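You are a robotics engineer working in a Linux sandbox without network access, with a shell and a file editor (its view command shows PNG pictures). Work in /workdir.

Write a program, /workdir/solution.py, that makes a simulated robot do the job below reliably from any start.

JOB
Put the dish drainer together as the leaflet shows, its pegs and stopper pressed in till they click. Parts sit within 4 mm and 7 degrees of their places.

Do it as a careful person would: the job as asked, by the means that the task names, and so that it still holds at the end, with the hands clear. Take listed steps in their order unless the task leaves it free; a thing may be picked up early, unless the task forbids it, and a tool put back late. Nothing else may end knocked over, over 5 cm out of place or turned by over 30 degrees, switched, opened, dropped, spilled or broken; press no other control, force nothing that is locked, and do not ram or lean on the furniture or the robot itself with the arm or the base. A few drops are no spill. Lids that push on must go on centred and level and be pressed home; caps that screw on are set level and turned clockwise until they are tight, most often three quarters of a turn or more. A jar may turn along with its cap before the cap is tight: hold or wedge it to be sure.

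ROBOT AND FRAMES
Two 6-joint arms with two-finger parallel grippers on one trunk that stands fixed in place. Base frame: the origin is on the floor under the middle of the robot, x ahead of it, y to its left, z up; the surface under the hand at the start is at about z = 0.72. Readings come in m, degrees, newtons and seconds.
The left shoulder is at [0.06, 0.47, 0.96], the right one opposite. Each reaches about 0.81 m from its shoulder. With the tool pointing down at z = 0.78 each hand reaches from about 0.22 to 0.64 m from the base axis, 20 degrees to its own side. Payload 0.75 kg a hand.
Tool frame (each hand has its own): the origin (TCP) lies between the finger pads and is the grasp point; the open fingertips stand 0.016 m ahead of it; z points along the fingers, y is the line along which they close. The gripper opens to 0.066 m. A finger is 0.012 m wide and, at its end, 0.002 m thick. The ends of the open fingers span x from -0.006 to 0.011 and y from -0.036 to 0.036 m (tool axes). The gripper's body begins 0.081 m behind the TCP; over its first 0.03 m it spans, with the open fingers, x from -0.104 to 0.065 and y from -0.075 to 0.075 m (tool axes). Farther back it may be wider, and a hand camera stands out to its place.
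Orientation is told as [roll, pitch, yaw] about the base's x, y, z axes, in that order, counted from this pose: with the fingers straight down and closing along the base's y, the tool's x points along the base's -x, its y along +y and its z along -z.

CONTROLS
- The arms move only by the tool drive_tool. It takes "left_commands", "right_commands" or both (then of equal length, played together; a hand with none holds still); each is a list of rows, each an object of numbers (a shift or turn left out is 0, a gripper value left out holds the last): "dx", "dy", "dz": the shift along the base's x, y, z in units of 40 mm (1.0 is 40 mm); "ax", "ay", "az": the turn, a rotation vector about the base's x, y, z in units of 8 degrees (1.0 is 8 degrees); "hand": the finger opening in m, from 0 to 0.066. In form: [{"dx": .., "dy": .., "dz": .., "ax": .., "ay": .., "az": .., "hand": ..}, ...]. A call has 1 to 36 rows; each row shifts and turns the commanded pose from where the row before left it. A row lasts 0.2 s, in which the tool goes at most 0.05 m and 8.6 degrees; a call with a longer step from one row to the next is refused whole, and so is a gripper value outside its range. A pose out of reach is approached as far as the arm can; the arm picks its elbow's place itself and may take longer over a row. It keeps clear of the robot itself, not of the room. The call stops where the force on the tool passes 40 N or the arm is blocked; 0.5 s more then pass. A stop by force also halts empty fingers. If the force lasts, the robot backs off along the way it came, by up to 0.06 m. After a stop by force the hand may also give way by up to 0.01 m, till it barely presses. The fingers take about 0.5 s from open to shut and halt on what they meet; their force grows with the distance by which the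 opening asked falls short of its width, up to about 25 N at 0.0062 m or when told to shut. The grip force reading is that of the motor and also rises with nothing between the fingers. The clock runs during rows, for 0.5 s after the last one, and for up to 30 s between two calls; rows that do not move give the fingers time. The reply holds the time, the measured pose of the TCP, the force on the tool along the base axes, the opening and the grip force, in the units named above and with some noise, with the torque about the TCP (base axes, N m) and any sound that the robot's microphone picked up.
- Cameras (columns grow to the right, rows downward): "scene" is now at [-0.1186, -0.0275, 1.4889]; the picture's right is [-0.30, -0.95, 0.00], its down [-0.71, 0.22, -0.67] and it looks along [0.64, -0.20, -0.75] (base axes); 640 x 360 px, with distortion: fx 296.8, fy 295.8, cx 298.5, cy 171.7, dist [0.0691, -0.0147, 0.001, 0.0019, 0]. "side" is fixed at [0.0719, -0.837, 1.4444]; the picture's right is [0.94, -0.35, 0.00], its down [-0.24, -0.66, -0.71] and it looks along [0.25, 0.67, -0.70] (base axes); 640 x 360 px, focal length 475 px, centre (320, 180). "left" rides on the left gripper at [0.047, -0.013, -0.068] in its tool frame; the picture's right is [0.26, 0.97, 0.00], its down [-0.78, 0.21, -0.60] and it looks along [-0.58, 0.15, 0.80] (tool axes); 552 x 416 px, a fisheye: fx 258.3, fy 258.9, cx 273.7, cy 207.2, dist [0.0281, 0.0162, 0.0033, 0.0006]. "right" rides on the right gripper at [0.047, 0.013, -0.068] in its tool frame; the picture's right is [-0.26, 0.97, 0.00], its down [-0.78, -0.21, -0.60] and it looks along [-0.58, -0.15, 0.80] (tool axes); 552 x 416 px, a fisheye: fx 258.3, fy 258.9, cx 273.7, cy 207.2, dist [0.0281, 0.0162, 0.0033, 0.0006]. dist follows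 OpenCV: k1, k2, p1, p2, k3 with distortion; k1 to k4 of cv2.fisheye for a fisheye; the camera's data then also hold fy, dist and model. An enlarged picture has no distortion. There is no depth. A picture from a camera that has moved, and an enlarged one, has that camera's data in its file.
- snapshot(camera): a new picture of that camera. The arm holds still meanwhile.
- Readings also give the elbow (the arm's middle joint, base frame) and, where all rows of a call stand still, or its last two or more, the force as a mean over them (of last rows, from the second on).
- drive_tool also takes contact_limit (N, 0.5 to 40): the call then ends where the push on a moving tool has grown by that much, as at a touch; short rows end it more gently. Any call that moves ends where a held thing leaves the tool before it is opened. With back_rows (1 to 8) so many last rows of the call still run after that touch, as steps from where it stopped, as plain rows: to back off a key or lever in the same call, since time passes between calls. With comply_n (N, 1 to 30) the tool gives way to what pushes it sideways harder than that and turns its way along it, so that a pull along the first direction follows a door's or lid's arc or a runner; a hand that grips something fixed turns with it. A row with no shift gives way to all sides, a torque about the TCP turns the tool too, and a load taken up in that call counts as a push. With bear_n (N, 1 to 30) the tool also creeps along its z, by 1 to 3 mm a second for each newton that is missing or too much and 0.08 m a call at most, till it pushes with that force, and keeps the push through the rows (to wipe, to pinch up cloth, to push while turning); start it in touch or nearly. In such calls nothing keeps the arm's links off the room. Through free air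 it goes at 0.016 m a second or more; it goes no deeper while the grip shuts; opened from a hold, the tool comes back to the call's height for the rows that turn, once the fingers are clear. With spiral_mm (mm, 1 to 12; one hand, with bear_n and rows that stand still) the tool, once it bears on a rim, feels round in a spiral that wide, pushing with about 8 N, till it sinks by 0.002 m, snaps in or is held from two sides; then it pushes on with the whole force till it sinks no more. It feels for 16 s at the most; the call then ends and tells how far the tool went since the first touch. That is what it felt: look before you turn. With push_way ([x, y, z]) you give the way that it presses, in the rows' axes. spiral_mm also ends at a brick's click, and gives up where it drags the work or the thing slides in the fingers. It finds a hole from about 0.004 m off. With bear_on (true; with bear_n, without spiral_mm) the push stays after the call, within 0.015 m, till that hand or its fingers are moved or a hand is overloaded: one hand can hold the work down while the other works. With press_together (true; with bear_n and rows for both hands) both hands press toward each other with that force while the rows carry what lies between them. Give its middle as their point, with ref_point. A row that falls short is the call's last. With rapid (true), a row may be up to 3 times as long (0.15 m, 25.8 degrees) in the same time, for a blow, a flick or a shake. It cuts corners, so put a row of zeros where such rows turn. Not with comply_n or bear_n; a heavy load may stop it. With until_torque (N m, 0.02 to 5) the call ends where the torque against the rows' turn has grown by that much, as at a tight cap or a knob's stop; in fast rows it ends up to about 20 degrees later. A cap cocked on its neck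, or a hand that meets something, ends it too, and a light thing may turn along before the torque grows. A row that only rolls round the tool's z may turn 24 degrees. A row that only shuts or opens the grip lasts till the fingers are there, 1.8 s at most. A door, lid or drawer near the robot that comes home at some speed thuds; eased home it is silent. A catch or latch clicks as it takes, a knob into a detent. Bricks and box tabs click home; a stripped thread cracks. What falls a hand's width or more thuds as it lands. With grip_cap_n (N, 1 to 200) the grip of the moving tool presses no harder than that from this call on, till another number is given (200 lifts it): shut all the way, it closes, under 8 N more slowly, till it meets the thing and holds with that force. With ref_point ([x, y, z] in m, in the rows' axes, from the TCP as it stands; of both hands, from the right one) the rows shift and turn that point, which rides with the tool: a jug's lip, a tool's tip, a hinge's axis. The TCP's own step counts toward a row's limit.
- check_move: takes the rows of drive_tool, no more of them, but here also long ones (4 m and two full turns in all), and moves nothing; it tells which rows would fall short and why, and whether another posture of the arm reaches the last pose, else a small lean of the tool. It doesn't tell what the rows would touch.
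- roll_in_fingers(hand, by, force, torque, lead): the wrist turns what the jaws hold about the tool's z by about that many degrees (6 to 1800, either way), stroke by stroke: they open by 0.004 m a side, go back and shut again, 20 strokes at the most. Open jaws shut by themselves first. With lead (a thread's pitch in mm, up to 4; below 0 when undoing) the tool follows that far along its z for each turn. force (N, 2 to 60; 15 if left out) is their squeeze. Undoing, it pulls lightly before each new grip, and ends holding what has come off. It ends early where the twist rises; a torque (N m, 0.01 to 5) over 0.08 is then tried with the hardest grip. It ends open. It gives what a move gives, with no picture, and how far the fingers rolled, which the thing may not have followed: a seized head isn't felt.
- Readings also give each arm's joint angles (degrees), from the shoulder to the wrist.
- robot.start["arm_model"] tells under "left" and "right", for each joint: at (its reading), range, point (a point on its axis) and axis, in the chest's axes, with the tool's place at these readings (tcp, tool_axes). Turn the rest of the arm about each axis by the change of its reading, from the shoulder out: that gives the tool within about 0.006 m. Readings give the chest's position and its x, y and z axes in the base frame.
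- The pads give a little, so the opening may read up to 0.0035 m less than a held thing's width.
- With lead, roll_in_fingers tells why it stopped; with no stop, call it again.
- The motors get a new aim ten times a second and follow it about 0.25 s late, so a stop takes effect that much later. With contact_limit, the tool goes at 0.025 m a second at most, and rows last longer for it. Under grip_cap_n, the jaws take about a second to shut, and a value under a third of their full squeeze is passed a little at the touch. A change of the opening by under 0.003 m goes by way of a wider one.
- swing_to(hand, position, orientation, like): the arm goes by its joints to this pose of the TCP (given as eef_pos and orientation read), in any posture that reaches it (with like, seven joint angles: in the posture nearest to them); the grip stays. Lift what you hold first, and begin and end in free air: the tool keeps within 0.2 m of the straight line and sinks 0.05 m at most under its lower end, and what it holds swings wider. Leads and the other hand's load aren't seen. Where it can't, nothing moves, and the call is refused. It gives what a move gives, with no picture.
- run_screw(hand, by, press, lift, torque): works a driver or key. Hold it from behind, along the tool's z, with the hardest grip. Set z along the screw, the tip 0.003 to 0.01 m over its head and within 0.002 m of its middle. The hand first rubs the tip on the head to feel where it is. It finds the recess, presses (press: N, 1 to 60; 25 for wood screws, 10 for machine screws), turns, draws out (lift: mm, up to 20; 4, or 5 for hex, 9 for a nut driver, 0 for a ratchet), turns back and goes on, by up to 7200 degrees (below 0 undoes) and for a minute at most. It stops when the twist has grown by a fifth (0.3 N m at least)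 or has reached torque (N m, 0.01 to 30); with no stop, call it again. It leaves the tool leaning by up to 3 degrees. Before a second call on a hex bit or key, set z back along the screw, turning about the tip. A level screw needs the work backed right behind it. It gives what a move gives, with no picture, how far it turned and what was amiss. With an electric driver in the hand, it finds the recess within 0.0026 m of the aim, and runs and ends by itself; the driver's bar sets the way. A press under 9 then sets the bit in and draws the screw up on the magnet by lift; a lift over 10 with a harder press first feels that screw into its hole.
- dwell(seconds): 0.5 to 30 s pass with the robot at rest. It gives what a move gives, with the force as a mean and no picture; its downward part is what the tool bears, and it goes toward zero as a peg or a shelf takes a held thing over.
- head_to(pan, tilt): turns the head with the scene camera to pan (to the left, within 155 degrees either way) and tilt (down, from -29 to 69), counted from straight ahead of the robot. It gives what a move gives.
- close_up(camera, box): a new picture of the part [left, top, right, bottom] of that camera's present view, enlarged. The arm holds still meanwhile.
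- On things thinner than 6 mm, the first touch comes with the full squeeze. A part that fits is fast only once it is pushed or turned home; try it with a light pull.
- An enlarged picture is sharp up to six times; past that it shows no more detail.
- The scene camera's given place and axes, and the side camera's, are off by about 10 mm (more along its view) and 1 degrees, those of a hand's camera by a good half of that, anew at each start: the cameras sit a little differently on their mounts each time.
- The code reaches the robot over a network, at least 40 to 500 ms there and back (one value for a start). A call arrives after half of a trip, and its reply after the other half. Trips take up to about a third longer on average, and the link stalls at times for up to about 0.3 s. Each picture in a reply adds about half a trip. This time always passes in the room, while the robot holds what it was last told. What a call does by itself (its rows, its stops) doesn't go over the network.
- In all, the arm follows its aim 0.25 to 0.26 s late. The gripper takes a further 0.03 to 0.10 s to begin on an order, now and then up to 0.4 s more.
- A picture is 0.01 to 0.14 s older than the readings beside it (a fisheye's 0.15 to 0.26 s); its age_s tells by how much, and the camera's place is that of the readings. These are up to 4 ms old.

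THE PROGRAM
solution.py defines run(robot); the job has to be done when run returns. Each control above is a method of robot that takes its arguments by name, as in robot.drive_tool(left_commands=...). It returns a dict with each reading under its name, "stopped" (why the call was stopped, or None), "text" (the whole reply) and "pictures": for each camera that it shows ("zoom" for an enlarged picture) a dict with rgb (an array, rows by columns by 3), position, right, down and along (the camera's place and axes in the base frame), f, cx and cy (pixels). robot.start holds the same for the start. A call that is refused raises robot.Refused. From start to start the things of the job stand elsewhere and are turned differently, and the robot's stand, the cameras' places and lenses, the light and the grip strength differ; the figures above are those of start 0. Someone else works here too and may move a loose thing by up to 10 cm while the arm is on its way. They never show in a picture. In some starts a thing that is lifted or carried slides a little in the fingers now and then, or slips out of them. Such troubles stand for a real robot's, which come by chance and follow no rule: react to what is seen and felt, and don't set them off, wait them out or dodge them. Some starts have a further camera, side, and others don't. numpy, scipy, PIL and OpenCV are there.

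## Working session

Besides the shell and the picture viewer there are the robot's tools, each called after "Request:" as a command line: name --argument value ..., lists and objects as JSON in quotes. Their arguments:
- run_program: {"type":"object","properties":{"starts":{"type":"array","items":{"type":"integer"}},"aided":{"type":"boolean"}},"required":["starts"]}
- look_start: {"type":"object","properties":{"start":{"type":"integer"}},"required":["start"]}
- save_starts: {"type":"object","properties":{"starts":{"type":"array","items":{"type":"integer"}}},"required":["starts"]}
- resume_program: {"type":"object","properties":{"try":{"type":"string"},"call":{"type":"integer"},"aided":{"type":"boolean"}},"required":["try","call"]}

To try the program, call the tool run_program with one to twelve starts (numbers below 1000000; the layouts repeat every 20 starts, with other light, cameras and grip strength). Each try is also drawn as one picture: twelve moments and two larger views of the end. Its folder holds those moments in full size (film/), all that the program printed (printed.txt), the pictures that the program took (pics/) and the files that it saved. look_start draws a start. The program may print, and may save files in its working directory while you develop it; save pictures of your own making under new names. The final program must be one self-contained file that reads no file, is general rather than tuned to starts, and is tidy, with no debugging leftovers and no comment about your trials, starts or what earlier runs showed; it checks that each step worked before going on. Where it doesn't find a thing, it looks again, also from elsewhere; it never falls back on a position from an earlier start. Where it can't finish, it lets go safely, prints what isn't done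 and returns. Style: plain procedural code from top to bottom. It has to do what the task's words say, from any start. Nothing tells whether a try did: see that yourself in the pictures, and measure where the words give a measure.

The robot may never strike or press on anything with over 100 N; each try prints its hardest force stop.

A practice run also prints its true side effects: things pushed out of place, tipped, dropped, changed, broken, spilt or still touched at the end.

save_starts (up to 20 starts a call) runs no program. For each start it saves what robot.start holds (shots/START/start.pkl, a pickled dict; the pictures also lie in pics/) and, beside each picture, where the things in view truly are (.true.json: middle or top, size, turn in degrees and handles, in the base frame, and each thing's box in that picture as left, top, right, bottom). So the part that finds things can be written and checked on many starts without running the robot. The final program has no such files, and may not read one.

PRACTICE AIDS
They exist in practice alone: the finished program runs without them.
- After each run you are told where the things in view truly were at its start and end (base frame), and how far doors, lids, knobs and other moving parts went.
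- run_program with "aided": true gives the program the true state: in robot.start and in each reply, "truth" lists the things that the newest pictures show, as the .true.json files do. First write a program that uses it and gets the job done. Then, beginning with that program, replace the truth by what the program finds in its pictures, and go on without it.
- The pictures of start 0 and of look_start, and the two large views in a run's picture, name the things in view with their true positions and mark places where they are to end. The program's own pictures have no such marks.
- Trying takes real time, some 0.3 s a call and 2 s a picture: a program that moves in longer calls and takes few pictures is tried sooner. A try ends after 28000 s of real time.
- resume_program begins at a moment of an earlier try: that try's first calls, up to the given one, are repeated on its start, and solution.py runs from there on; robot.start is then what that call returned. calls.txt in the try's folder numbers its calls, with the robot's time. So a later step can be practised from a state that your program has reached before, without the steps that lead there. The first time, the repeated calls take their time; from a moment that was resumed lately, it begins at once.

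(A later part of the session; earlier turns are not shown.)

```bash
cd /workdir; cat src/k_run.py src/z_dev.py; cat ed.py seg.sh ins.py
```

```text
# ---------------------------------------------------------------- the job

def calibrate(hand):
    """Learns where this hand's camera and fingers truly are, from views of the fingers and the tray."""
    s = SIDE[hand]
    for x, y, yaw, tilt, opening in ((-.12, .17, 0, 0, 66), (-.1, .12, 40, 20, 40), (-.05, .12, -50, 25, 18)):
        R = about(2, -50 * s * DEG) @ about(1, -tilt * DEG) @ about(2, yaw * s * DEG) @ DOWN
        travel(hand, pose([x, y * s, .17], R), opening * MM)
        pic = take_picture(hand)
        absorb([pic], [hand + ' finger 1', hand + ' finger -1'])
        seen = absorb([pic], ['tray'])['tray'] == 'seen'
    park(hand)
    ARMS[hand]['calibrated'] = seen


def survey():
    """Looks over the table from the head, with the arms out of the way, for whatever is missing."""
    first = not STATE['framed']
    for hand in HANDS:
        if first:
            swing(hand, solve_joints(hand, pose([.33, .6 * SIDE[hand], 1.05], DOWN)))
        else:
            park(hand)
    if first:
        STATE['robot'].head_to(pan=-3 + RNG.uniform(-2, 2), tilt=52)
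    pic = survey_picture()
    if not PARTS['tray']['known']:
        find_tray(pic)
    find_parts(pic, table_spots(), not first)
    STATE['surveyed'] = not missing(*KIT)


def get_ready():
    if not PARTS['tray']['known']:
        survey()
    for hand in HANDS:
        if not ARMS[hand]['calibrated']:
            calibrate(hand)
        if not ARMS[hand]['calibrated']:
            raise Trouble(f"the {hand} hand's camera does not make out the tray")


def look_closer(spot):
    """Searches round a spot with a hand's camera."""
    for hand in sorted(HANDS, key=lambda h: np.linalg.norm(apply(VALUES['robot'], shoulder(h)) - spot)):
        if watch(hand, box(spot + EZ * .02, (.04, .04, .03)), tool_pose(OTHER[hand])):
            return find_parts(take_picture(hand, box(spot + EZ * .04, (.16, .16, .1))), [spot], True)


def take_stock(kind):
    """Makes sure of where the loose parts are. The hands go looking for any that the head does not see."""
    for name in loose_parts('stopper', 'rail', 'cup'):
        if not see(name, ['scene']):
            forget(name)
    if not STATE['surveyed'] or not loose_parts(kind):
        survey()
        last_seen = [place(name)[:3, 3] for name in missing(*KIT) if name in VALUES] or [np.zeros(3)]
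        for spot in sorted(table_spots(), key=lambda spot: np.linalg.norm(spot - last_seen, axis=1).min())[:30]:
            if missing(*KIT):
                look_closer(spot)
        STATE['surveyed'] = True


def advance(seat):
    """Takes the next step towards filling a seat."""
    hand = next((hand for hand in HANDS if ARMS[hand]['holds']), None)
    if hand and seat[0] in ROUND and STATE['snapped']:
        return leave_in_seat(hand, ARMS[hand]['holds'], seat, [hand, 'scene'])
    if not PARTS['tray']['known']:
        return survey()
    if hand is None:
        take_stock(seat[0])
        return pick_up(*choose_pickup(seat))
    if ARMS[hand]['unsure']:
        return set_aside(hand)
    name, grip = ARMS[hand]['holds'], held_grip(hand)
    goal = seat_station(hand, [grip], name, seat)
    cost, k = best_pose(goal, 0)
    relay = choose_relay(hand, [(0, grip)], name, seat) if cost > RELAY_COST + 3 else dict(cost=np.inf)
    if relay['cost'] < cost:
        return hand_over(hand, relay) if relay['in_air'] else put_down(hand, relay['pose'])
    if cost == np.inf:
        raise Trouble(f'the {hand} hand cannot bring the {name} to its seat')
    insert(hand, name, seat, goal['poses'][k])


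def fill(seat):
    for _ in range(8):
        if not part_in(seat):
            advance(seat)
    if not part_in(seat):
        raise Trouble(f'no {seat[0]} gets to its seat')


def recover():
    """After a trouble: notes what the hands still hold, and takes them out of tight places."""
    for hand in HANDS:
        arm = ARMS[hand]
        if not arm['aim_known']:
            swing(hand, arm['q'])
        if arm['holds'] and not is_holding(hand):
            believe(arm['holds'], place(arm['holds']), pose_spread(0, 0))
            forget(arm['holds'])
            arm['holds'] = None
    for hand in sorted(HANDS, key=lambda h: bool(ARMS[h]['holds'])) if STATE['framed'] else []:
        arm, name = ARMS[hand], ARMS[hand]['holds']
        tight = gap_between(moving_bodies(hand, arm['q'], arm['opening']), obstacles(hand, name)) < 10 * MM
        if not name and arm['grip'] and (tight or not STATE['surveyed']):
            set_fingers(hand, max(arm['opening'], arm['grip']['opening']))
            glide(hand, backed(tool_pose(hand), BACK * .7), 5 * MM)
        elif name and tight and not (kind_of(name) in ROUND and STATE['snapped']):
            glide(hand, raised(tool_pose(hand), lift_height(name)), 3 * MM)
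    for hand in HANDS:
        if not ARMS[hand]['holds'] and STATE['framed']:
            park(hand)
    for hand in HANDS:
        if ARMS[hand]['holds'] and ARMS[hand]['unsure']:
            ARMS[hand]['unsure'] = not see(ARMS[hand]['holds'], [hand, 'scene'])


def check_assembly():
    """With the hands clear, looks once more at the parts that no click holds; frees the seat of any that sits badly."""
    for hand in HANDS:
        park(hand)
    for seat in SEATS[::-1]:
        name = part_in(seat)
        if name and seat[0] in ('hoop', 'cup', 'divider'):
            doubt_part(name, .5, 1)
            if not see(name, ['scene'], landmarks(seat)):
                forget(name)
            elif not sits_well(name, seat):
                believe(name, place(name), part_spread(seat[0], place(name), 2, 3))
                PARTS[name]['seat'] = None


def clear_hand(hand):
    if ARMS[hand]['holds']:
        set_aside(hand)
    park(hand)


def attempt(step, *arguments):
    """Does a step, and tells whether it went without trouble."""
    try:
        step(*arguments)
        return True
    except (Trouble, STATE['robot'].Refused) as trouble:
        print('Trouble:', trouble)
        return False


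def persist(times, step, *arguments):
    """Tries a step up to so many times, tidying up after each trouble; tells whether it worked."""
    for _ in range(times):
        if attempt(step, *arguments):
            return True
        if not attempt(recover):
            attempt(recover)
    return False


def assemble():
    """Fills the seats in the leaflet's order, and tells whether all the parts sit well in the end."""
    for _ in range(3):
        if not all(persist(8, fill, seat) for seat in SEATS) or not persist(3, check_assembly):
            return False
        if all(part_in(seat) for seat in SEATS):
            return True
    return False


def run(robot):
    STATE.update(robot=robot, framed=False, surveyed=False, snapped=False)
    PARTS.update({name: dict(kind=name.split()[0], known=False, seat=None)
                  for name in ['tray'] + [f'{kind} {i + 1}' for kind, count in KIT.items() for i in range(count)]})
    start_beliefs(robot.start)
    if persist(4, get_ready) and assemble():
        print('The dish drainer is put together.')
        return
    for hand in HANDS if STATE['framed'] else []:
        persist(2, clear_hand, hand)
    print('Not done:', ', '.join(f'{kind} {i + 1}' for kind, i in SEATS if not part_in((kind, i))) or 'the last check')


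# ---- development hooks
import pickle, time, os, sys, zlib
np.set_printoptions(precision=2, suppress=True, linewidth=220)
DEV = dict(n=0, pics=0, calls=0, log=[], t0=time.process_time(), clock=0)
class Spy:
    def __init__(s, r): s.r = r; s.start = r.start; s.Refused = r.Refused
    def __getattr__(s, n):
        def f(**kw):
            r = getattr(s.r, n)(**kw); DEV['calls'] += 1
            if 'clock' in r: DEV['clock'] = r['clock']
            if 'truth' in r: DEV['truth'] = list({(t['name'], tuple(np.round(t['centre'], 2))): t for t in (DEV.get('truth', []) if n == 'close_up' else []) + r['truth']}.values())
            if r.get('heard') or r.get('stopped'): say(n, 'HEARD', r.get('heard'), 'STOPPED', r.get('stopped'))
            for p in r.get('pictures', {}).values(): DEV['pics'] += 1; p['no'] = DEV['pics']
            DEV['log'].append((n, kw, {k: v for k, v in r.items() if k != 'pictures'}))
            return r
        return f
def say(*a): print(f"[{DEV['calls']} {DEV['clock']:.0f}s]", *a, flush=True)
def devstate():
    return dict(V=dict(VALUES), S=dict(SLOTS), P=PARTS, F=[([k for k in HOLDERS if HOLDERS[k] is s][0], T) for s, T in FIXTURES], A=ARMS,
                ST={k: v for k, v in STATE.items() if k not in ('robot', 'survey', 'first survey')})
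def devload(d):
    for a, b in ((VALUES, d['V']), (SLOTS, d['S']), (PARTS, d['P']), (ARMS, d['A'])): a.clear(); a.update(b)
    STATE.update(d['ST']); FIXTURES[:] = [(HOLDERS[k], T) for k, T in d['F']]
def meta(p): return {k: v for k, v in p.items() if k not in ('rgb', 'smooth') and not isinstance(k, tuple)}
def keep_look(n, pics, names):
    if DEV.get('save', True):
        os.makedirs('looks', exist_ok=True)
        jp = [cv2.imencode('.jpg', np.ascontiguousarray(p['rgb'][:, :, ::-1]), [1, 96, cv2.IMWRITE_JPEG_SAMPLING_FACTOR, cv2.IMWRITE_JPEG_SAMPLING_FACTOR_444])[1] for p in pics]
        open(f"looks/{n}.pkl", 'wb').write(zlib.compress(pickle.dumps(dict(devstate(), pics=[meta(p) for p in pics], jp=jp, names=names, truth=DEV.get('truth'))), 1))
_survey_picture = survey_picture
def survey_picture():
    p = _survey_picture(); DEV['s'] = DEV.get('s', 0) + 1; keep_look(f"s{DEV['s']}", [p], []); say('survey', DEV['s']); return p
_absorb, _match, _follow = absorb, match, follow
def match(pics, names):
    r = _match(pics, names); DEV['res'].append((names, r)); return r
def absorb(pics, names, *a, **k):
    DEV['n'] += 1; DEV['res'] = []; t0 = time.process_time()
    if pics[0]['rgb'].shape[1] < 900: keep_look(DEV['n'], pics, names)
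    before = {h: tool_pose(h) for h in HANDS}
    out = _absorb(pics, names, *a, **k)
    n, r = DEV['res'][0]
    s = ' '.join(f"{pics[t['view']]['camera'][0]}:{n[t['thing']].replace(' ','')}={t['good'].sum()}/{len(t['good'])}" for t in r['terms'])
    d = ' '.join(f"{h[0]}{np.linalg.norm(x[:3]) / MM:.1f}mm/{np.linalg.norm(x[3:]) / DEG:.2f}" for h in HANDS for x in [difference(tool_pose(h), before[h])] if any(p['camera'] == h for p in pics))
    say(f"L{DEV['n']}", s, f"odd {r['odd']:.1f}", d, ' '.join(f'{k}:{v.upper()}' for k, v in out.items() if v != 'seen'), f'{time.process_time() - t0:.1f}s')
    DEV['log'].append(('look', DEV['n'], {h: (ARMS[h]['q'], joint_errors(h, ARMS[h]['q'], VALUES), tool_pose(h)) for h in HANDS}))
    DEV['res'] = []
    return out
def follow(hand, path, *a, **k):
    q0 = ARMS[hand]['q']; l = ARMS[hand]['learnt'].copy(); out = _follow(hand, path, *a, **k)
    DEV['log'].append(('follow', hand, (q0, np.array(path), ARMS[hand]['q'], l)))
    return out
def wrap(fn, before=None, after=None):
    f = globals()[fn]
    def g(*a, **k):
        if before: say(*before(*a, **k))
        out = f(*a, **k)
        if after and after(out, *a, **k): say(*after(out, *a, **k))
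        return out
    globals()[fn] = g
def fitline():
    h = next((h for h in HANDS if ARMS[h]['holds']), None); seat = DEV.get('seat')
    if not h or not seat: return ''
    n = ARMS[h]['holds']; m = misfit(n, seat) / MM
    return f"{m.round(1).ravel()} tilt {(place(n)[:2, 2] / DEG).round(1)}" if abs(m[:, :2]).max() < 30 else ''
def last_force(h): return next(r for n, _, r in DEV['log'][::-1] if n == 'drive_tool')[h + '_contact_force']
def _adv(seat): DEV['seat'] = seat; return '=====', seat
wrap('advance', _adv)
wrap('choose_pickup', None, lambda o, seat: ('PICK', o[0], o[1], 'cost %.1f' % STATE['cost'], o[2]['point'] / MM, 'z', (place(o[1]) @ o[3] @ o[2]['T'])[:3, 2], 'at', place(o[1])[:3, 3] / MM, 'axis', place(o[1])[:3, 2]))
wrap('set_fingers', None, lambda o, h, w: ('fingers', h, round(w / MM), '->', round(ARMS[h]['opening'] / MM, 1)))
wrap('peck', None, lambda o, h, goal, *a, **k: ('peck' if len(a) < 5 else 'PECK', fitline() or (inv(goal) @ tool_pose(h))[:3, 3] / MM))
wrap('push', None, lambda o, h, goal, f: ('push', f, fitline(), last_force(h)))
wrap('see_held', None, lambda o, *a, **k: ('held', fitline()))
wrap('hand_over', lambda h, r: ('HANDOVER', h, round(r['cost'], 1), r['grip']['point'] / MM))
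wrap('put_down', lambda h, T: ('PUTDOWN', h, T[:3, 3] / MM, T[:3, 2]))
wrap('insert', lambda h, n, seat, G: ('INSERT', h, n, 'z', (G @ inv(VALUES[n]))[:3, 2], 'q', (joints_for(h, G @ inv(VALUES[n])) / DEG).round(0)))
wrap('survey', None, lambda o: ('surveyed; missing', [n for n, p in PARTS.items() if not p['known']]))
wrap('look_closer', lambda s: ('LOOKCLOSER', s))
wrap('set_aside', lambda h: ('SETASIDE', h))
wrap('draw_tray_nearer', lambda h, n: ('DRAW', h))
wrap('leave_in_seat', None, lambda o, h, n, seat, c: ('SEATED', n, (misfit(n, seat) / MM).round(1).ravel(), 'tilt', (place(n)[:2, 2] / DEG).round(1), 'tray', (VALUES['tray'][:2, 3] / MM).round(1), round(rotvec(VALUES['tray'][:3, :3])[2] / DEG, 1)))
wrap('find_path', None, lambda o, *a: ('path', len(o)) if len(o) > 4 else ())
wrap('recover', lambda: ('RECOVER',))
wrap('check_assembly', lambda: ('CHECK',))
def assemble():
    bad = 0
    for seat in SEATS:
        if not all(bearers(seat)): continue
        if not persist(4, fill, seat):
            print('GAVE UP', seat); bad += 1
            for hand in HANDS: persist(2, clear_hand, hand)
            if bad > 1 or any(ARMS[h]['holds'] for h in HANDS): return False
    return persist(2, check_assembly) and all(part_in(seat) for seat in SEATS)
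_say = say; LINES = []
def say(*a):
    LINES.append(f"[{DEV['calls']} {DEV['clock']:.0f}s] " + ' '.join(str(x) for x in a)); DEV['out'].write(LINES[-1] + '\n'); DEV['out'].flush()
DEV['out'] = sys.stdout
_print = print
def print(*a, **k):
    if DEV['out'] is not sys.stdout: say('PRINT', *a)
    _print(*([f"[{DEV['calls']} {DEV['clock']:.0f}s]"] if DEV['out'] is not sys.stdout else []), *a, **k)
_run = run
def run(robot):
    DEV['out'] = open('out.txt', 'w')
    try: _run(Spy(robot))
    except Exception:
        import traceback; print(traceback.format_exc()[-900:])
    finally:
        open('log.pkl', 'wb').write(zlib.compress(pickle.dumps([(n, a, {k: v for k, v in b.items() if k != 'text'} if isinstance(b, dict) else b) for n, a, b in DEV['log']]))); print('cpu', round(time.process_time() - DEV['t0']))
def sub(f,a,b,n=1):
    s=open(f).read(); assert s.count(a)>=1,(f,a); open(f,'w').write(s.replace(a,b) if n==0 else s.replace(a,b,n))
def cut(f,start,end,new):
    s=open(f).read(); i=s.index(start); j=s.index(end,i) if end else len(s); open(f,'w').write(s[:i]+new+s[j:])
import glob
A,B,C,D,E,F,G,H,I,J,K,Z=[(glob.glob(f'/workdir/src/{c}_*.py') or [None])[0] for c in 'abcdefghijkz']
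seg () 
{ 
    awk -v a=$2 -v b=$3 '{n=substr($1,2)+0} n>=a&&n<=b' runs/018_start$1/out.txt | grep -E "PECK|held|INSERT|push|Trouble|HEARD${4:+|$4}" | sed 's/ [0-9]*s\]//; s/  */ /g' | cut -c1-110
}
import sys,glob,re
for f in sorted(glob.glob(f'runs/{sys.argv[1]}*/out.txt')):
    s=f.split('start')[1][:3]+': '
    for l in open(f):
        if 'INSERT' in l: w=l.split();s+=f' {w[3][0].upper()}{w[4][:2]}';
        elif ' PECK ' in l: s+='|'
        elif ' peck ' in l and 'tilt' in l: s+='.'
        elif 'SEATED' in l: s+='+'
        elif 'Trouble' in l and 'not a number' not in l: s+='!'
        elif 'HANDOVER' in l: s+=' HO'
        elif 'PUTDOWN' in l: s+=' PD'
    print(re.sub(r'\.+',lambda m:str(len(m[0])),s))
```

```bash
cd /workdir; cat src/g_find.py
```

```text
# ---------------------------------------------------------------- finding the parts

KIT = dict(peg=3, divider=1, cup=1, hoop=6, rail=2, stopper=1)
ROUND = 'stopper', 'peg'
TEAL_PARTS = 'stopper', 'peg', 'cup'
REFUTED = {kind: [] for kind in KIT}
COARSENESS = dict(cup=8, rail=8, divider=4, peg=4, hoop=4, stopper=2)

# The tilts (about its x and y, in degrees) at which each kind of part can rest; the first is upright.
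RESTS = dict(cup=[(0, 0), (90, 0), (0, 90), (180, 0)], rail=[(0, 0), (0, 90)], divider=[(0, 0), (0, 90)],
             peg=[(0, 0), (90, 0)], hoop=[(0, 0), (90, 0)], stopper=[(0, 0), (47, 0), (113, 0)])


def kind_of(name):
    return PARTS[name]['kind']


def corners(name, margin=0.0):
    """The corners of a box round a part."""
    body = SHAPES[kind_of(name)]
    return apply(place(name), box(body['middle'], np.ptp(body['points'], axis=0) + 2 * margin))


def part_spread(kind, T, shift, turn, point=None):
    """Doubt about a part's pose T, which turns about a point of the part.

    A round part's spin doesn't matter, and the tray stays flat on the board."""
    shifts = np.broadcast_to(shift, 3) * [1, 1, kind != 'tray']
    turns = np.broadcast_to(turn, 3) * ([0, 0, .3] if kind == 'tray' else [1, 1, kind not in ROUND])
    return np.kron(np.eye(2), T[:3, :3]) @ pose_spread(shifts, turns, SHAPES[kind]['middle'] if point is None else point)


def doubt_part(name, shift, turn):
    """A part may have moved; if it is held, it turns about the finger pads."""
    pads = apply(inv(VALUES[name]), EZ * 8 * MM) if holder_of(name) else None
    doubt(name, part_spread(kind_of(name), VALUES[name], shift, turn, pads))


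def resting_poses(kind, tilt, step):
    """A part at rest over the origin, turned by steps that move its ends about so far."""
    body, R = SHAPES[kind], rot(np.multiply([*tilt, 0], DEG))
    points, middle = body['points'] @ R.T, R @ body['middle']
    span = 2 * np.pi if any(tilt) else 0 if kind in ROUND else np.pi
    n = int(span * np.linalg.norm((points - middle)[:, :2], axis=1).max() / step) + 1
    return [turned(EZ * span * k / n) @ pose(-np.r_[middle[:2], points[:, 2].min()], R) for k in range(n)]


def with_holder(kind, T, body=None):
    """A part's body, and the holder without which it could not stand up."""
    return [(body or SHAPES[kind], T)] + ([(HOLDERS[kind], T)] if kind in HOLDERS and T[2, 2] > .95 else [])


def shows_teal(pic, camera, spot):
    uv = project(pic, apply(inv(camera), box(spot + [0, 0, .06], (.14, .14, .12))))
    (left, top), (right, bottom) = (np.clip(v, 0, 1e4).astype(int) for v in (uv.min(0), uv.max(0)))
    return (hues(smoothed(pic)[top:bottom:2, left:right:2])[1] > .12).sum() > 10


def likely_poses(pic, kind, body, poses, spots, shrink):
    """The best shifts of these poses in a square round each spot, by their match of edges, best first."""
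    camera, found = world()[0][pic['camera']], []
    n = 160 // shrink + 1
    steps = np.stack(np.meshgrid(*[np.linspace(-.07, .07, n)] * 2), -1).reshape(-1, 2)
    motions = view_motions(lambda x: ([camera], [(None, pose([*x, 0]))]), 2, [0])
    for spot in spots:
        if kind in TEAL_PARTS and not shows_teal(pic, camera, spot):
            continue
        for T in poses:
            terms = edge_terms([pic], [camera], with_holder(kind, shifted(T, spot), body), motions, 50)
            if terms and len(terms[0]['uv']) >= 25:
                score = (map_scores(terms[0], steps, shrink) / len(terms[0]['uv'])).reshape(n, n)
                score -= .7 * cv2.blur(score, (n // 3, n // 3))
                peaks = np.flatnonzero(score == cv2.dilate(score, np.ones((5, 5))))
                found += [(score.flat[k], T, spot + [*steps[k], 0]) for k in peaks[np.argsort(-score.flat[peaks])[:4]]]
    return (shifted(T, d) for _, T, d in sorted(found, key=lambda row: -row[0]))


def lowered(kind, T, eye):
    """The pose moved along the line of sight till the part rests on the table, the board or the tray."""
    ray = apply(T, SHAPES[kind]['middle']) - eye
    for height in np.arange(TABLE, FLOOR + MM, MM):
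        U = shifted(T, ray * height / ray[2])
        if ground_gap(apply(U, SHAPES[kind]['cloud'])) > -.7 * MM:
            break
    return U


def over_tray(points):
    return (abs(apply(inv(VALUES['tray']), points)[:, :2]) < [.11, .16]).all(1).any()


def inner_points(kind):
    return thinned(SHAPES[kind]['cloud'], 150) * .8 + SHAPES[kind]['middle'] * .2


def overlaps(kind, T, bodies):
    cloud = apply(T, inner_points(kind))
    return any((clearance(body, apply(inv(U), cloud)) < 0).mean() > .15 for body, U in bodies if body is not BOARD)


def count_near(kind, T, poses):
    """How many of these poses look nearly the same as T."""
    body = SHAPES[kind]
    points = box(body['middle'], (0, 0, .06) if kind in ROUND else .06)
    both = apply(T, points), apply(T @ turned(EZ * np.pi), points)
    return sum(min(np.linalg.norm(p - apply(U, points), axis=1).max() for p in both) < 12 * MM for U in poses)


def hues_at(pic, uv):
    return hues(cv2.remap(smoothed(pic), uv[None].astype(np.float32), None, cv2.INTER_LINEAR)[0])


def colour_share(pic, camera, kind, T, others):
    """The share of a part's visible surface that has the colour of its kind."""
    points = apply(T, surface([box((0, 0, 113 * MM), 9 * MM)], 3 * MM) if kind == 'peg' else inner_points(kind))
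    points = points[in_picture(pic, project(pic, apply(inv(camera), points)))]
    for other, U in others:
        points = points[~blocked(other, apply(inv(U), camera[:3, 3]), apply(inv(U), points), .98, 0)]
    if len(points) < 15:
        return 0
    total, teal, yellow = hues_at(pic, project(pic, apply(inv(camera), points)))
    yellow, even = yellow - STATE['white'], abs(total / np.median(total) - 1) < .15
    return np.mean(dict(hoop=1, divider=even & (teal < .08) & (yellow < .22), rail=yellow > .07).get(kind, teal > .08))


def contrast_share(camera, kind, T, term):
    """How well what shows in and round an outline tells this kind of part from others."""
    marked = is_mark(term['rows'])
    inside, outside = (hues_at(term['pic'], term['uv'] + d * term['normal']) for d in (2, -3))
    if kind == 'hoop':
        level = abs(term['rows'][:, 3:6] @ T[2, :3]) < .6
        apart = inside[0] < .9 * outside[0] if over_tray(T[None, :3, 3]) else inside[2] < outside[2] - .025
        facing = abs(unit(T[:3, 3] - camera[:3, 3]) @ T[:3, 1])
        return apart[level].sum() / max(level.sum(), 1) * min(1, facing / .3)
    if kind == 'divider' and T[2, 2] > .95:
        feet = [apply(inv(camera) @ T, np.linspace([x, -20, 8], [x, 20, 8], 9) * MM) for x in (-10, 10)]
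        darkest = np.min([hues_at(term['pic'], project(term['pic'], foot))[0] for foot in feet], 0)
        return term['good'].mean() * (1 + (darkest < .7 * np.median(inside[0])).mean()) / 2
    if kind == 'rail':
        return term['good'][marked].mean() if marked.sum() > 12 else .5
    fitting = (outside[1][term['kind'] == TEAL] < .08 if kind in ('cup', 'stopper') else term['good'][term['kind'] != TEAL])
    return fitting.sum() / max(len(fitting), 1)


def tried_pose(pic, kind, T):
    """How well a part fits the picture near this pose, and its fitted pose; no merit at all where it can't be."""
    cameras, bodies = world()
    camera, own, others = cameras[pic['camera']], with_holder(kind, T), [*bodies.values(), (LEAFLET, np.eye(4))]
    below = apply(T, SHAPES[kind]['middle']) * [1, 1, 0] + [0, 0, 2 * TABLE]
    if (len(own) > 1 and (over_tray(apply(T, own[1][0]['points'])) or T[2, 3] < TABLE / 2)
            or clearance(SURROUNDINGS, below[None])[0] > 0 or colour_share(pic, camera, kind, T, own[1:] + others) < .45
            or overlaps(kind, T, others) or len(visible_samples(pic, camera, own + others, 0, 100)) < 35):
        return 0, T
    root = part_spread(kind, T, 4, (1, 1, 4) if len(own) > 1 else 7)
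    root[2] *= .1 if len(own) > 1 else .5
    result = fit([pic], lambda x: ([camera], with_holder(kind, nudged(T, x), DETAILED.get(kind)) + others), root, [0])
    if not result['terms']:
        return 0, T
    T = nudged(T, result['x'])
    if overlaps(kind, T, others) or count_near(kind, T, [U for body, U in others if body is SHAPES[kind]]):
        return 0, T
    colours = colour_share(pic, camera, kind, T, with_holder(kind, T)[1:] + others)
    edges = result['share'][0] * min(1, result['good'][0] / 40)
    return np.sqrt(edges * colours * contrast_share(camera, kind, T, result['terms'][0])) + .01, T


def missing(*kinds):
    return [name for name, part in PARTS.items() if part['kind'] in kinds and not part['known']]


def loose_parts(*kinds):
    return [name for name, part in PARTS.items()
            if part['kind'] in kinds and part['known'] and not part['seat'] and not holder_of(name)]


def forget(name):
    PARTS[name].update(known=False, seat=None)
    STATE['surveyed'] = False


def refute(name):
    """Forgets a part that has turned out not to be as it was believed."""
    REFUTED[kind_of(name)].append(place(name))
    forget(name)


def note_part(name, T, pic):
    """From one side only, a loose part's distance is less sure than its direction."""
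    kind = kind_of(name)
    upright = len(with_holder(kind, T)) > 1
    ray = np.r_[unit(T[:3, 3] - world()[0][pic['camera']][:3, 3]), 0, 0, 0] * (3 if upright else 7) * MM
    shift = 2 if pic['camera'] == 'scene' else 5
    believe(name, T, np.c_[part_spread(kind, T, shift, 1.2 if upright else 3.5), ray])
    PARTS[name].update(known=True, seat=None)
    if upright and not count_near(kind, T, [U for body, U in FIXTURES if body is HOLDERS[kind]]):
        FIXTURES.append((HOLDERS[kind], pose(T[:3, 3] * [1, 1, 0], turn_between(T[:3, 2], EZ) @ T[:3, :3])))


def note_if_likely(pic, kind, T, least):
    """Notes a part near this pose if it ranks high enough; a pose that a closer look has refuted ranks lower."""
    merit, T = tried_pose(pic, kind, T)
    rank = merit - .12 * count_near(kind, T, REFUTED[kind])
    if merit > .63 and rank > least:
        note_part(missing(kind)[0], T, pic)
    return rank, T


def search_for(pic, kind, tilts, spots):
    """Looks round these spots for missing parts of one kind. Notes clear matches, and gives the others."""
    shrink, eye, doubtful, tried = COARSENESS[kind], world()[0][pic['camera']][:3, 3], [], []
    for body, tilt in product(SOUGHT[kind], tilts):
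        enough = len(doubtful) + 12 + 2 * len(missing(kind))
        poses = resting_poses(kind, tilt, 1.5 * shrink * MM) if missing(kind) else []
        for T in islice(likely_poses(pic, kind, body, poses, spots, shrink), 400):
            if not missing(kind) or len(doubtful) >= enough:
                break
            T = lowered(kind, T, eye)
            if not any(np.linalg.norm(difference(T, U) * [1, 1, 1, .05, .05, .05]) < 8 * MM for U in tried):
                rank, U = note_if_likely(pic, kind, T, .95 if kind == 'stopper' else .86)
                if rank > 0:
                    tried += [T, U]
                    doubtful.append((rank, kind, U))
    return doubtful


def find_parts(pic, spots, fallen):
    """Tall parts first, as they may hide low ones. Doubtful matches are tried again once the clear ones are known."""
    for kinds in ('peg', 'divider', 'cup', 'hoop'), ('rail',), ('stopper',):
        doubtful = [row for kind in kinds
                    for row in search_for(pic, kind, RESTS[kind][:None if fallen or kind == 'stopper' else 1], spots)]
        for least in (.8, .72, .5):
            for rank, kind, T in sorted(doubtful, key=lambda row: -row[0]):
                if missing(kind) and rank > .4:
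                    note_if_likely(pic, kind, T, least)


def table_spots():
    """The middles of squares that cover what the arms can reach of the table."""
    spots = apply(VALUES['robot'], [[x, y, 0] for x in np.arange(.2, .8, .14) for y in np.arange(-.56, .6, .14)])
    return spots * [1, 1, 0]


def survey_picture():
    """A sharp picture of the whole table, put together from enlarged ones of the head camera."""
    view = STATE['robot'].start['pictures']['scene']
    places = [(int(view['cx']) - 262 + 125 * i, int(view['cy']) - 118 + 78 * j) for j in range(3) for i in range(4)]
    tiles = [STATE['robot'].close_up(camera='scene', box=[left, top, left + 149, top + 84]) for left, top in places]
    return dict(mosaic([tile['pictures']['zoom'] for tile in tiles]), camera='scene')


def find_tray(pic):
    """Looks for the tray. The first time, this lays the world's frame where it stands."""
    if not STATE['framed']:
        STATE['head'] = camera_pose(pic)
        VALUES['robot'] = pose([0, 0, -.72 + TABLE])
    spots = table_spots()
    spots = spots[(abs(apply(inv(VALUES['robot']), spots)[:, :2] - [.5, 0]) < .2).all(1)]
    poses = likely_poses(pic, 'tray', None, [turned(EZ * a * DEG) for a in range(-28, 29, 4)], spots, 8)
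    camera = world()[0]['scene']
    root = part_spread('tray', np.eye(4), 8, 7) if STATE['framed'] else pose_spread(8, 2)
    results = [(fit([pic], lambda x: ([camera], [(SHAPES['tray'], nudged(T, x))]), root, [0]), T)
               for T in islice(poses, 6)]
    result, T = max(results, key=lambda row: row[0]['share'][0])
    T = nudged(T, result['x'])
    T = pose(T[:3, 3], turn_between(T[:3, 2], EZ) @ T[:3, :3])
    if STATE['framed']:
        believe('tray', T, part_spread('tray', T, 3, 4))
    else:
        believe('robot', inv(T) @ VALUES['robot'], pose_spread((10, 10, 2), (.15, .15, 1.5)))
        floor = project(pic, apply(inv(world()[0]['scene']), box((-.028, 0, FLOOR), (.04, .2, 0))))
        STATE['white'] = np.median(hues_at(pic, floor)[2])
    PARTS['tray']['known'] = True
    if absorb([pic], ['tray'])['tray'] != 'seen':
        PARTS['tray']['known'] = False
        raise Trouble('the tray is not to be seen')
    STATE['framed'] = True
```

```bash
cd /workdir; ls runs | tail -30; for d in runs/018*; do echo $d $(tail -1 $d/printed.txt) $(wc -l < $d/calls.txt); done; head -5 runs/018_start220/calls.txt | cut -c1-200; cat pk.py; python pk.py 018 hoop | head -70
```

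```text
010_start39
011_start42
012_start42
013_start42
014_start42
015_start1
016_start102
016_start103
016_start107
016_start108
016_start109
016_start110
016_start112
016_start114
016_start116
016_start119
017_start200
017_start201
018_start220
018_start221
018_start222
018_start223
018_start227
018_start228
018_start229
018_start230
018_start232
018_start234
018_start236
018_start239
runs/018_start220 [767 1616s] cpu 211 767
runs/018_start221 [1220 3197s] cpu 779 1220
runs/018_start222 [643 1500s] cpu 503 643
runs/018_start223 [1319 3741s] cpu 923 1319
runs/018_start227 [957 2438s] cpu 783 957
runs/018_start228 [451 1132s] cpu 158 451
runs/018_start229 [697 1574s] cpu 257 697
runs/018_start230 [1215 2323s] cpu 415 1215
runs/018_start232 [455 1165s] cpu 265 455
runs/018_start234 [922 1758s] cpu 239 922
runs/018_start236 [928 2716s] cpu 510 928
runs/018_start239 [645 1673s] cpu 333 645
1 2.6 s swing_to
2 5.0 s swing_to
3 6.5 s head_to
4 6.8 s close_up
5 7.3 s close_up
import sys,glob,re,numpy as np
kind=sys.argv[2];D=dict(stopper=7,rail=8.5,hoop=24,peg=20,cup=14,divider=92)[kind]
for f in sorted(glob.glob(f'runs/{sys.argv[1]}*/out.txt')):
    L=open(f).read().split('\n');cur=None;s=''
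    for i,l in enumerate(L):
        if 'INSERT' in l:
            cur=l.split()[4]
            if cur==kind: s+=' /'+l.split()[3][0]+l.split()[0][1:]
        if cur==kind and ' PECK ' in l and 'tilt' in l:
            v=np.array(re.findall(r'-?[\d.]+',l.split('PECK')[1].split('tilt')[0]),float).reshape(-1,3).mean(0)
            nxt=next((m for m in L[i+1:] if ' push ' in m or ' peck ' in m or 'Trouble' in m),'')
            s+=f" {v[0]:.0f},{v[1]:.0f}:{D-v[2]:.1f}"+('*' if ' push ' in nxt else '')
    if s: print(f.split('start')[1][:3],s.replace('-0,','0,').replace(',-0:',',0:'))
220  /l164 0,0:2.3 -1,0:5.9* /l213 0,0:6.0* /l251 2,-1:1.5 0,-2:2.1 2,-1:1.3 2,-2:1.1 0,-1:-0.3 3,-2:-0.8 /l298 1,0:2.9 0,0:0.1 1,-2:-1.8 1,-2:-6.9 0,-2:1.1 0,1:2.2 /l357 0,-2:-0.6 0,-1:3.0* /l411 -1,-2:0.9 0,0:3.1 0,-1:4.0* /l472 0,1:3.7* /l511 0,0:3.9*
221  /l229 -1,0:5.6* /l267 -1,1:3.6* /l304 0,0:1.9 1,0:1.2 -1,-2:1.4 0,-1:0.6 0,0:3.8* /l369 0,0:3.1* /l407 0,0:2.6* /l447 0,0:3.7*
222  /l254 /l308 4,0:0.4 1,1:2.8* /l353 3,-1:-0.2 3,-1:-0.6 1,-1:1.8 0,-5:0.0 2,-2:-1.2 0,-1:6.0* /l429 0,1:2.3* /l478 0,0:2.1 1,-1:2.0* /l528 3,-2:0.4 3,-3:-0.1 2,-2:0.4 4,-5:0.4 2,-2:0.4 -1,-2:-0.5 /l577 1,-2:0.2 1,-2:0.4
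223  /l346 -1,0:3.0* /l392 -1,-2:0.4 3,-3:-2.6 -1,2:5.5* /l461 -1,1:1.9 0,1:0.4 -1,2:0.9 0,2:-5.5 -2,0:-1.0 3,0:-10.0 /l515 1,1:-4.9 2,0:-9.0 1,1:-5.6 /l551 /l590 -1,0:3.2* /l640 1,0:3.5* /l697 0,0:3.9* /l742 1,1:3.4*
227  /l325 2,-1:0.1 1,-2:-0.2 1,-1:-0.1 1,-2:0.0 1,-1:0.0 2,-2:-0.2 /l373 1,-2:-0.1 1,0:0.0 1,-1:0.2 2,-1:-0.1 2,-1:0.0 1,0:0.0 /l416 2,-1:0.6 1,-1:0.4 3,-3:-4.9 3,-3:-4.4 1,0:0.6 1,-1:0.2 /l462 2,-1:-0.1 2,-2:-2.6 1,-1:0.2 1,0:0.1 0,-1:0.5 -1,-2:0.9 /l565 1,-1:0.5 1,-1:0.5 2,-1:0.8 1,0:0.4 2,-2:-1.3 2,-1:0.4 /l616 1,-2:0.1 1,-1:0.1 2,-1:0.6 0,0:0.3 -2,1:1.6 -1,0:3.8* /l697 1,2:2.3 2,-1:1.1 0,-1:2.2* /l785 -3,4:0.7 -1,0:2.3 0,0:2.8*
229  /l220 1,-2:0.6 0,-1:4.9* /l263 0,-1:3.4* /l304 0,0:3.9* /l343 0,1:4.1* /l383 1,0:3.0* /l419 3,-3:0.2 2,-2:4.5*
230  /l179 2,-2:1.2 0,0:3.9* /l228 1,-1:2.4 2,-2:-3.8 0,-2:0.2 2,-2:-3.2 0,-1:-1.9 1,-2:-3.7 /l280 1,-1:-0.9 0,-1:0.8 1,-2:2.2 1,-1:1.8 0,-1:2.0 -1,0:2.6* /l358 3,-4:-3.8 1,-2:-0.7 0,-2:-3.1 1,-1:0.8 0,-1:0.5 0,0:3.5* /l439 -1,-1:3.5* /l483 0,0:2.4* /l527 -1,0:2.2*
232  /l308 2,3:2.2 /l367 3,-3:-0.3 4,-2:0.2 3,-2:0.1 2,-1:-0.1 4,-3:-1.4 1,0:-2.9 /l417 4,-1:-0.4 2,-1:0.1
236  /l245 -2,-7:0.5 0,-9:0.4 0,-7:0.4 0,-7:1.0 -1,-9:-1.5 1,-9:0.4 /l301 2,-2:0.3 0,-1:2.2* /l355 2,-6:0.4 1,-7:0.5 0,-5:-0.5 0,-5:-0.8 2,-5:0.4 4,-5:0.0 /l409 2,-5:-0.4 2,-6:0.5 4,-6:-0.1 5,-5:-0.7 4,-5:0.9 5,-7:0.7 /l464 7,-7:0.4 6,-8:0.1 5,-5:0.4 5,-6:-0.1 4,-6:1.0 4,-5:0.7 /l519 4,-5:0.8 3,-6:0.8 4,-7:0.0 5,-6:0.4 2,-7:-0.4 3,-6:-2.0 /l690 2,-10:0.3 1,-10:0.1 2,-10:0.6 2,-10:-0.1 2,-10:0.1 3,-12:0.2 /l746 1,-7:-0.3 0,-6:-0.6 2,-7:-0.6 0,-7:-0.5 0,-7:-0.1 0,-9:0.2 /l802 4,-14:-0.1 3,-12:-0.6 3,-14:-1.4 4,-15:-1.6 4,-13:-0.4 2,-13:0.5 /l858 1,-9:0.3 3,-9:-0.1 3,-11:0.2 4,-8:-0.6 5,-11:0.1 5,-10:0.0
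```

Request:
save_starts --starts '[220,222,227,236]'

```text
shots/220: start.pkl, pics/000_scene.true.json, pics/000_right.true.json, pics/000_left.true.json, pics/000_side.true.json
shots/222: start.pkl, pics/000_scene.true.json, pics/000_right.true.json, pics/000_left.true.json, pics/000_side.true.json
shots/227: start.pkl, pics/000_scene.true.json, pics/000_right.true.json, pics/000_left.true.json, pics/000_side.true.json
shots/236: start.pkl, pics/000_scene.true.json, pics/000_right.true.json, pics/000_left.true.json, pics/000_side.true.json
```

```bash
cd /workdir; grep -E "INSERT" runs/018_start2{20,22,27}/out.txt | cut -c12-140; awk '{n=substr($1,2)+0} n>=164&&n<=182' runs/018_start220/out.txt | cut -c1-170
```

```text
art220/out.txt:[43 107s] INSERT right stopper 1 z [-0.11 -0.03 -0.99] q [ 42.  35. 100.   1.  51.   7.]
art220/out.txt:[82 191s] INSERT left rail 1 z [-0.02 -0.18 -0.98] q [-57.  54.  63.  -7.  55.  34.]
art220/out.txt:[118 255s] INSERT right rail 2 z [-0.    0.17 -0.99] q [ 43.  52.  66.   6.  56. 126.]
art220/out.txt:[164 363s] INSERT left hoop 6 z [ 0.34 -0.45 -0.83] q [-62.  57.  47.   8.  41. 106.]
art220/out.txt:[213 463s] INSERT left hoop 1 z [ 0.34 -0.3  -0.89] q [-62.  54.  50.  13.  49. -74.]
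art220/out.txt:[251 534s] INSERT left hoop 5 z [-0.01 -0.34 -0.94] q [-53.  55.  46. -12.  62. -53.]
art220/out.txt:[298 657s] INSERT left hoop 5 z [-0.01 -0.42 -0.91] q [-53.  52.  54. -17.  54. -48.]
art220/out.txt:[357 806s] INSERT left hoop 5 z [-0.03 -0.54 -0.84] q [-51.  49.  62. -28.  45. -37.]
art220/out.txt:[411 902s] INSERT left hoop 4 z [ 0.18 -0.11 -0.98] q [-58.  51.  53.   8.  64. -64.]
art220/out.txt:[472 1022s] INSERT left hoop 3 z [-0.01 -0.15 -0.99] q [-52.  48.  58.  -5.  66. -53.]
art220/out.txt:[511 1097s] INSERT left hoop 2 z [-0.01  0.01 -1.  ] q [-51.  48.  58.   1.  73. -55.]
art220/out.txt:[549 1167s] INSERT right peg 2 z [ 0.17  0.17 -0.97] q [44. 56. 42. -2. 69. -3.]
art220/out.txt:[587 1248s] INSERT right peg 1 z [ 0.45  0.44 -0.78] q [50. 52. 56. -8. 33.  7.]
art220/out.txt:[640 1362s] INSERT right peg 3 z [ 0.21  0.12 -0.97] q [39. 42. 67. -5. 57.  8.]
art220/out.txt:[691 1468s] INSERT right cup 1 z [-0.    0.02 -1.  ] q [34. 37. 80. -2. 62. 32.]
art220/out.txt:[727 1538s] INSERT right divider 1 z [ 0.01  0.01 -1.  ] q [ 35.  35.  79.  -2.  65. -57.]
art222/out.txt:[86 218s] INSERT right stopper 1 z [ 0.19  0.05 -0.98] q [37. 42. 84.  1. 45. 24.]
art222/out.txt:[135 322s] INSERT left rail 2 z [-0.01 -0.17 -0.98] q [ -46.   58.   55.   -9.   59. -132.]
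art222/out.txt:[184 414s] INSERT left rail 1 z [ 0.04 -0.49 -0.87] q [-31.  63.  49. -30.  53.  71.]
art222/out.txt:[254 548s] INSERT left hoop 3 z [ 0.53 -0.41 -0.75] q [-54.  59.  46.  19.  35. 106.]
art222/out.txt:[308 732s] INSERT left hoop 5 z [ 0.5  -0.29 -0.82] q [-52.  56.  50.  18.  41. -68.]
art222/out.txt:[353 821s] INSERT left hoop 6 z [ 0.3  -0.28 -0.91] q [-47.  55.  49.   2.  51. -54.]
art222/out.txt:[429 980s] INSERT left hoop 2 z [ 0.17 -0.35 -0.92] q [-41.  51.  56. -11.  51. -40.]
art222/out.txt:[478 1068s] INSERT left hoop 4 z [ 0.25 -0.17 -0.95] q [-42.  48.  60.   3.  53. -47.]
art222/out.txt:[528 1170s] INSERT left hoop 1 z [ 0.   -0.36 -0.93] q [-34.  46.  64. -21.  57. -27.]
art222/out.txt:[577 1298s] INSERT left hoop 1 z [-0.03 -0.32 -0.95] q [-34.  48.  60. -19.  62. -28.]
art227/out.txt:[144 363s] INSERT right stopper 1 z [-0.3   0.   -0.95] q [33. 46. 78.  9. 71. 33.]
art227/out.txt:[185 444s] INSERT right rail 2 z [ 0.01  0.17 -0.99] q [ 48.  48.  74.   7.  52. -43.]
art227/out.txt:[232 510s] INSERT right rail 1 z [-0.02  0.64 -0.77] q [30. 54. 72. 50. 47. 91.]
art227/out.txt:[262 564s] INSERT right rail 1 z [-0.    0.5  -0.87] q [ 34.  56.  64.  33.  49. 109.]
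art227/out.txt:[325 688s] INSERT left hoop 3 z [ 0.33 -0.62 -0.71] q [-55.  57.  51. -10.  26. 129.]
art227/out.txt:[373 803s] INSERT left hoop 3 z [ 0.37 -0.64 -0.67] q [-55.  56.  55. -10.  20. 127.]
art227/out.txt:[416 894s] INSERT left hoop 3 z [ 0.38 -0.65 -0.66] q [-56.  56.  57.  -8.  18. 125.]
art227/out.txt:[462 1000s] INSERT left hoop 3 z [ 0.42 -0.58 -0.7 ] q [-57.  57.  53.   6.  24. 113.]
art227/out.txt:[565 1235s] INSERT left hoop 6 z [ 0.54 -0.34 -0.77] q [-60.  56.  52.  28.  39. 101.]
art227/out.txt:[616 1366s] INSERT left hoop 6 z [ 0.52 -0.39 -0.76] q [-59.  54.  56.  26.  34. 101.]
art227/out.txt:[697 1540s] INSERT left hoop 5 z [ 0.38 -0.23 -0.9 ] q [-57.  54.  49.  13.  53. -60.]
art227/out.txt:[785 1776s] INSERT left hoop 4 z [ 0.31 -0.3  -0.9 ] q [-55.  53.  51.   5.  51. -56.]
[164 363s] L57 l:hoop6=111/124 odd 0.8 l0.5mm/0.09  0.1s
[164 363s] held 
[164 363s] ===== ('hoop', 0)
[164 363s] INSERT left hoop 6 z [ 0.34 -0.45 -0.83] q [-62.  57.  47.   8.  41. 106.]
[170 383s] L58 l:rail1=67/89 l:rail2=111/122 l:hoop6=105/125 s:rail1=235/245 s:rail2=46/52 s:hoop6=20/30 r:rail1=232/234 r:rail2=214/216 r:hoop6=219/243 odd 1.7 l2.1mm/0.
[170 383s] held [-0.6 -2.8 43.5 -0.6 -3.  41.8] tilt [ 0.9 -0.1]
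[171 389s] peck [-0.9  0.8 24.8 -0.9  0.9 24.6] tilt [ 0.1 -0.6]
[174 389s] L59 l:rail1=63/66 l:rail2=90/109 l:hoop6=105/125 s:rail1=174/182 s:rail2=12/18 s:hoop6=14/23 r:rail1=224/226 r:rail2=194/196 r:hoop6=211/243 odd 1.3 l0.5mm/0.0
[174 389s] held [-1.6  1.  25.5 -1.6  1.2 25.3] tilt [ 0.2 -0.6]
[175 394s] peck [ 0.9  0.2 32.3  0.9  0.4 32.5] tilt [-0.1 -0.1]
[176 398s] peck [-0.7  0.5 25.8 -0.7  0.7 25.6] tilt [ 0.1 -0.4]
[177 401s] peck [ 0.9  0.1 29.1  0.9  0.2 29.3] tilt [-0.2  0.1]
[178 406s] PECK [ 0.1  0.4 21.7  0.1  0.2 21.7] tilt [-0.   0.1]
[181 406s] L60 l:rail1=61/64 l:rail2=89/109 l:hoop6=104/123 s:rail1=164/175 s:rail2=16/23 s:hoop6=19/32 r:rail1=213/222 r:rail2=193/195 r:hoop6=205/238 odd 1.7 l0.3mm/0.0
[181 406s] held [ 0.2  0.1 21.7  0.2  0.5 22.4] tilt [-0.4  0.3]
[182 411s] peck [ 1.3  0.8 30.7  1.3  0.9 30.8] tilt [-0.  -0.1]
```

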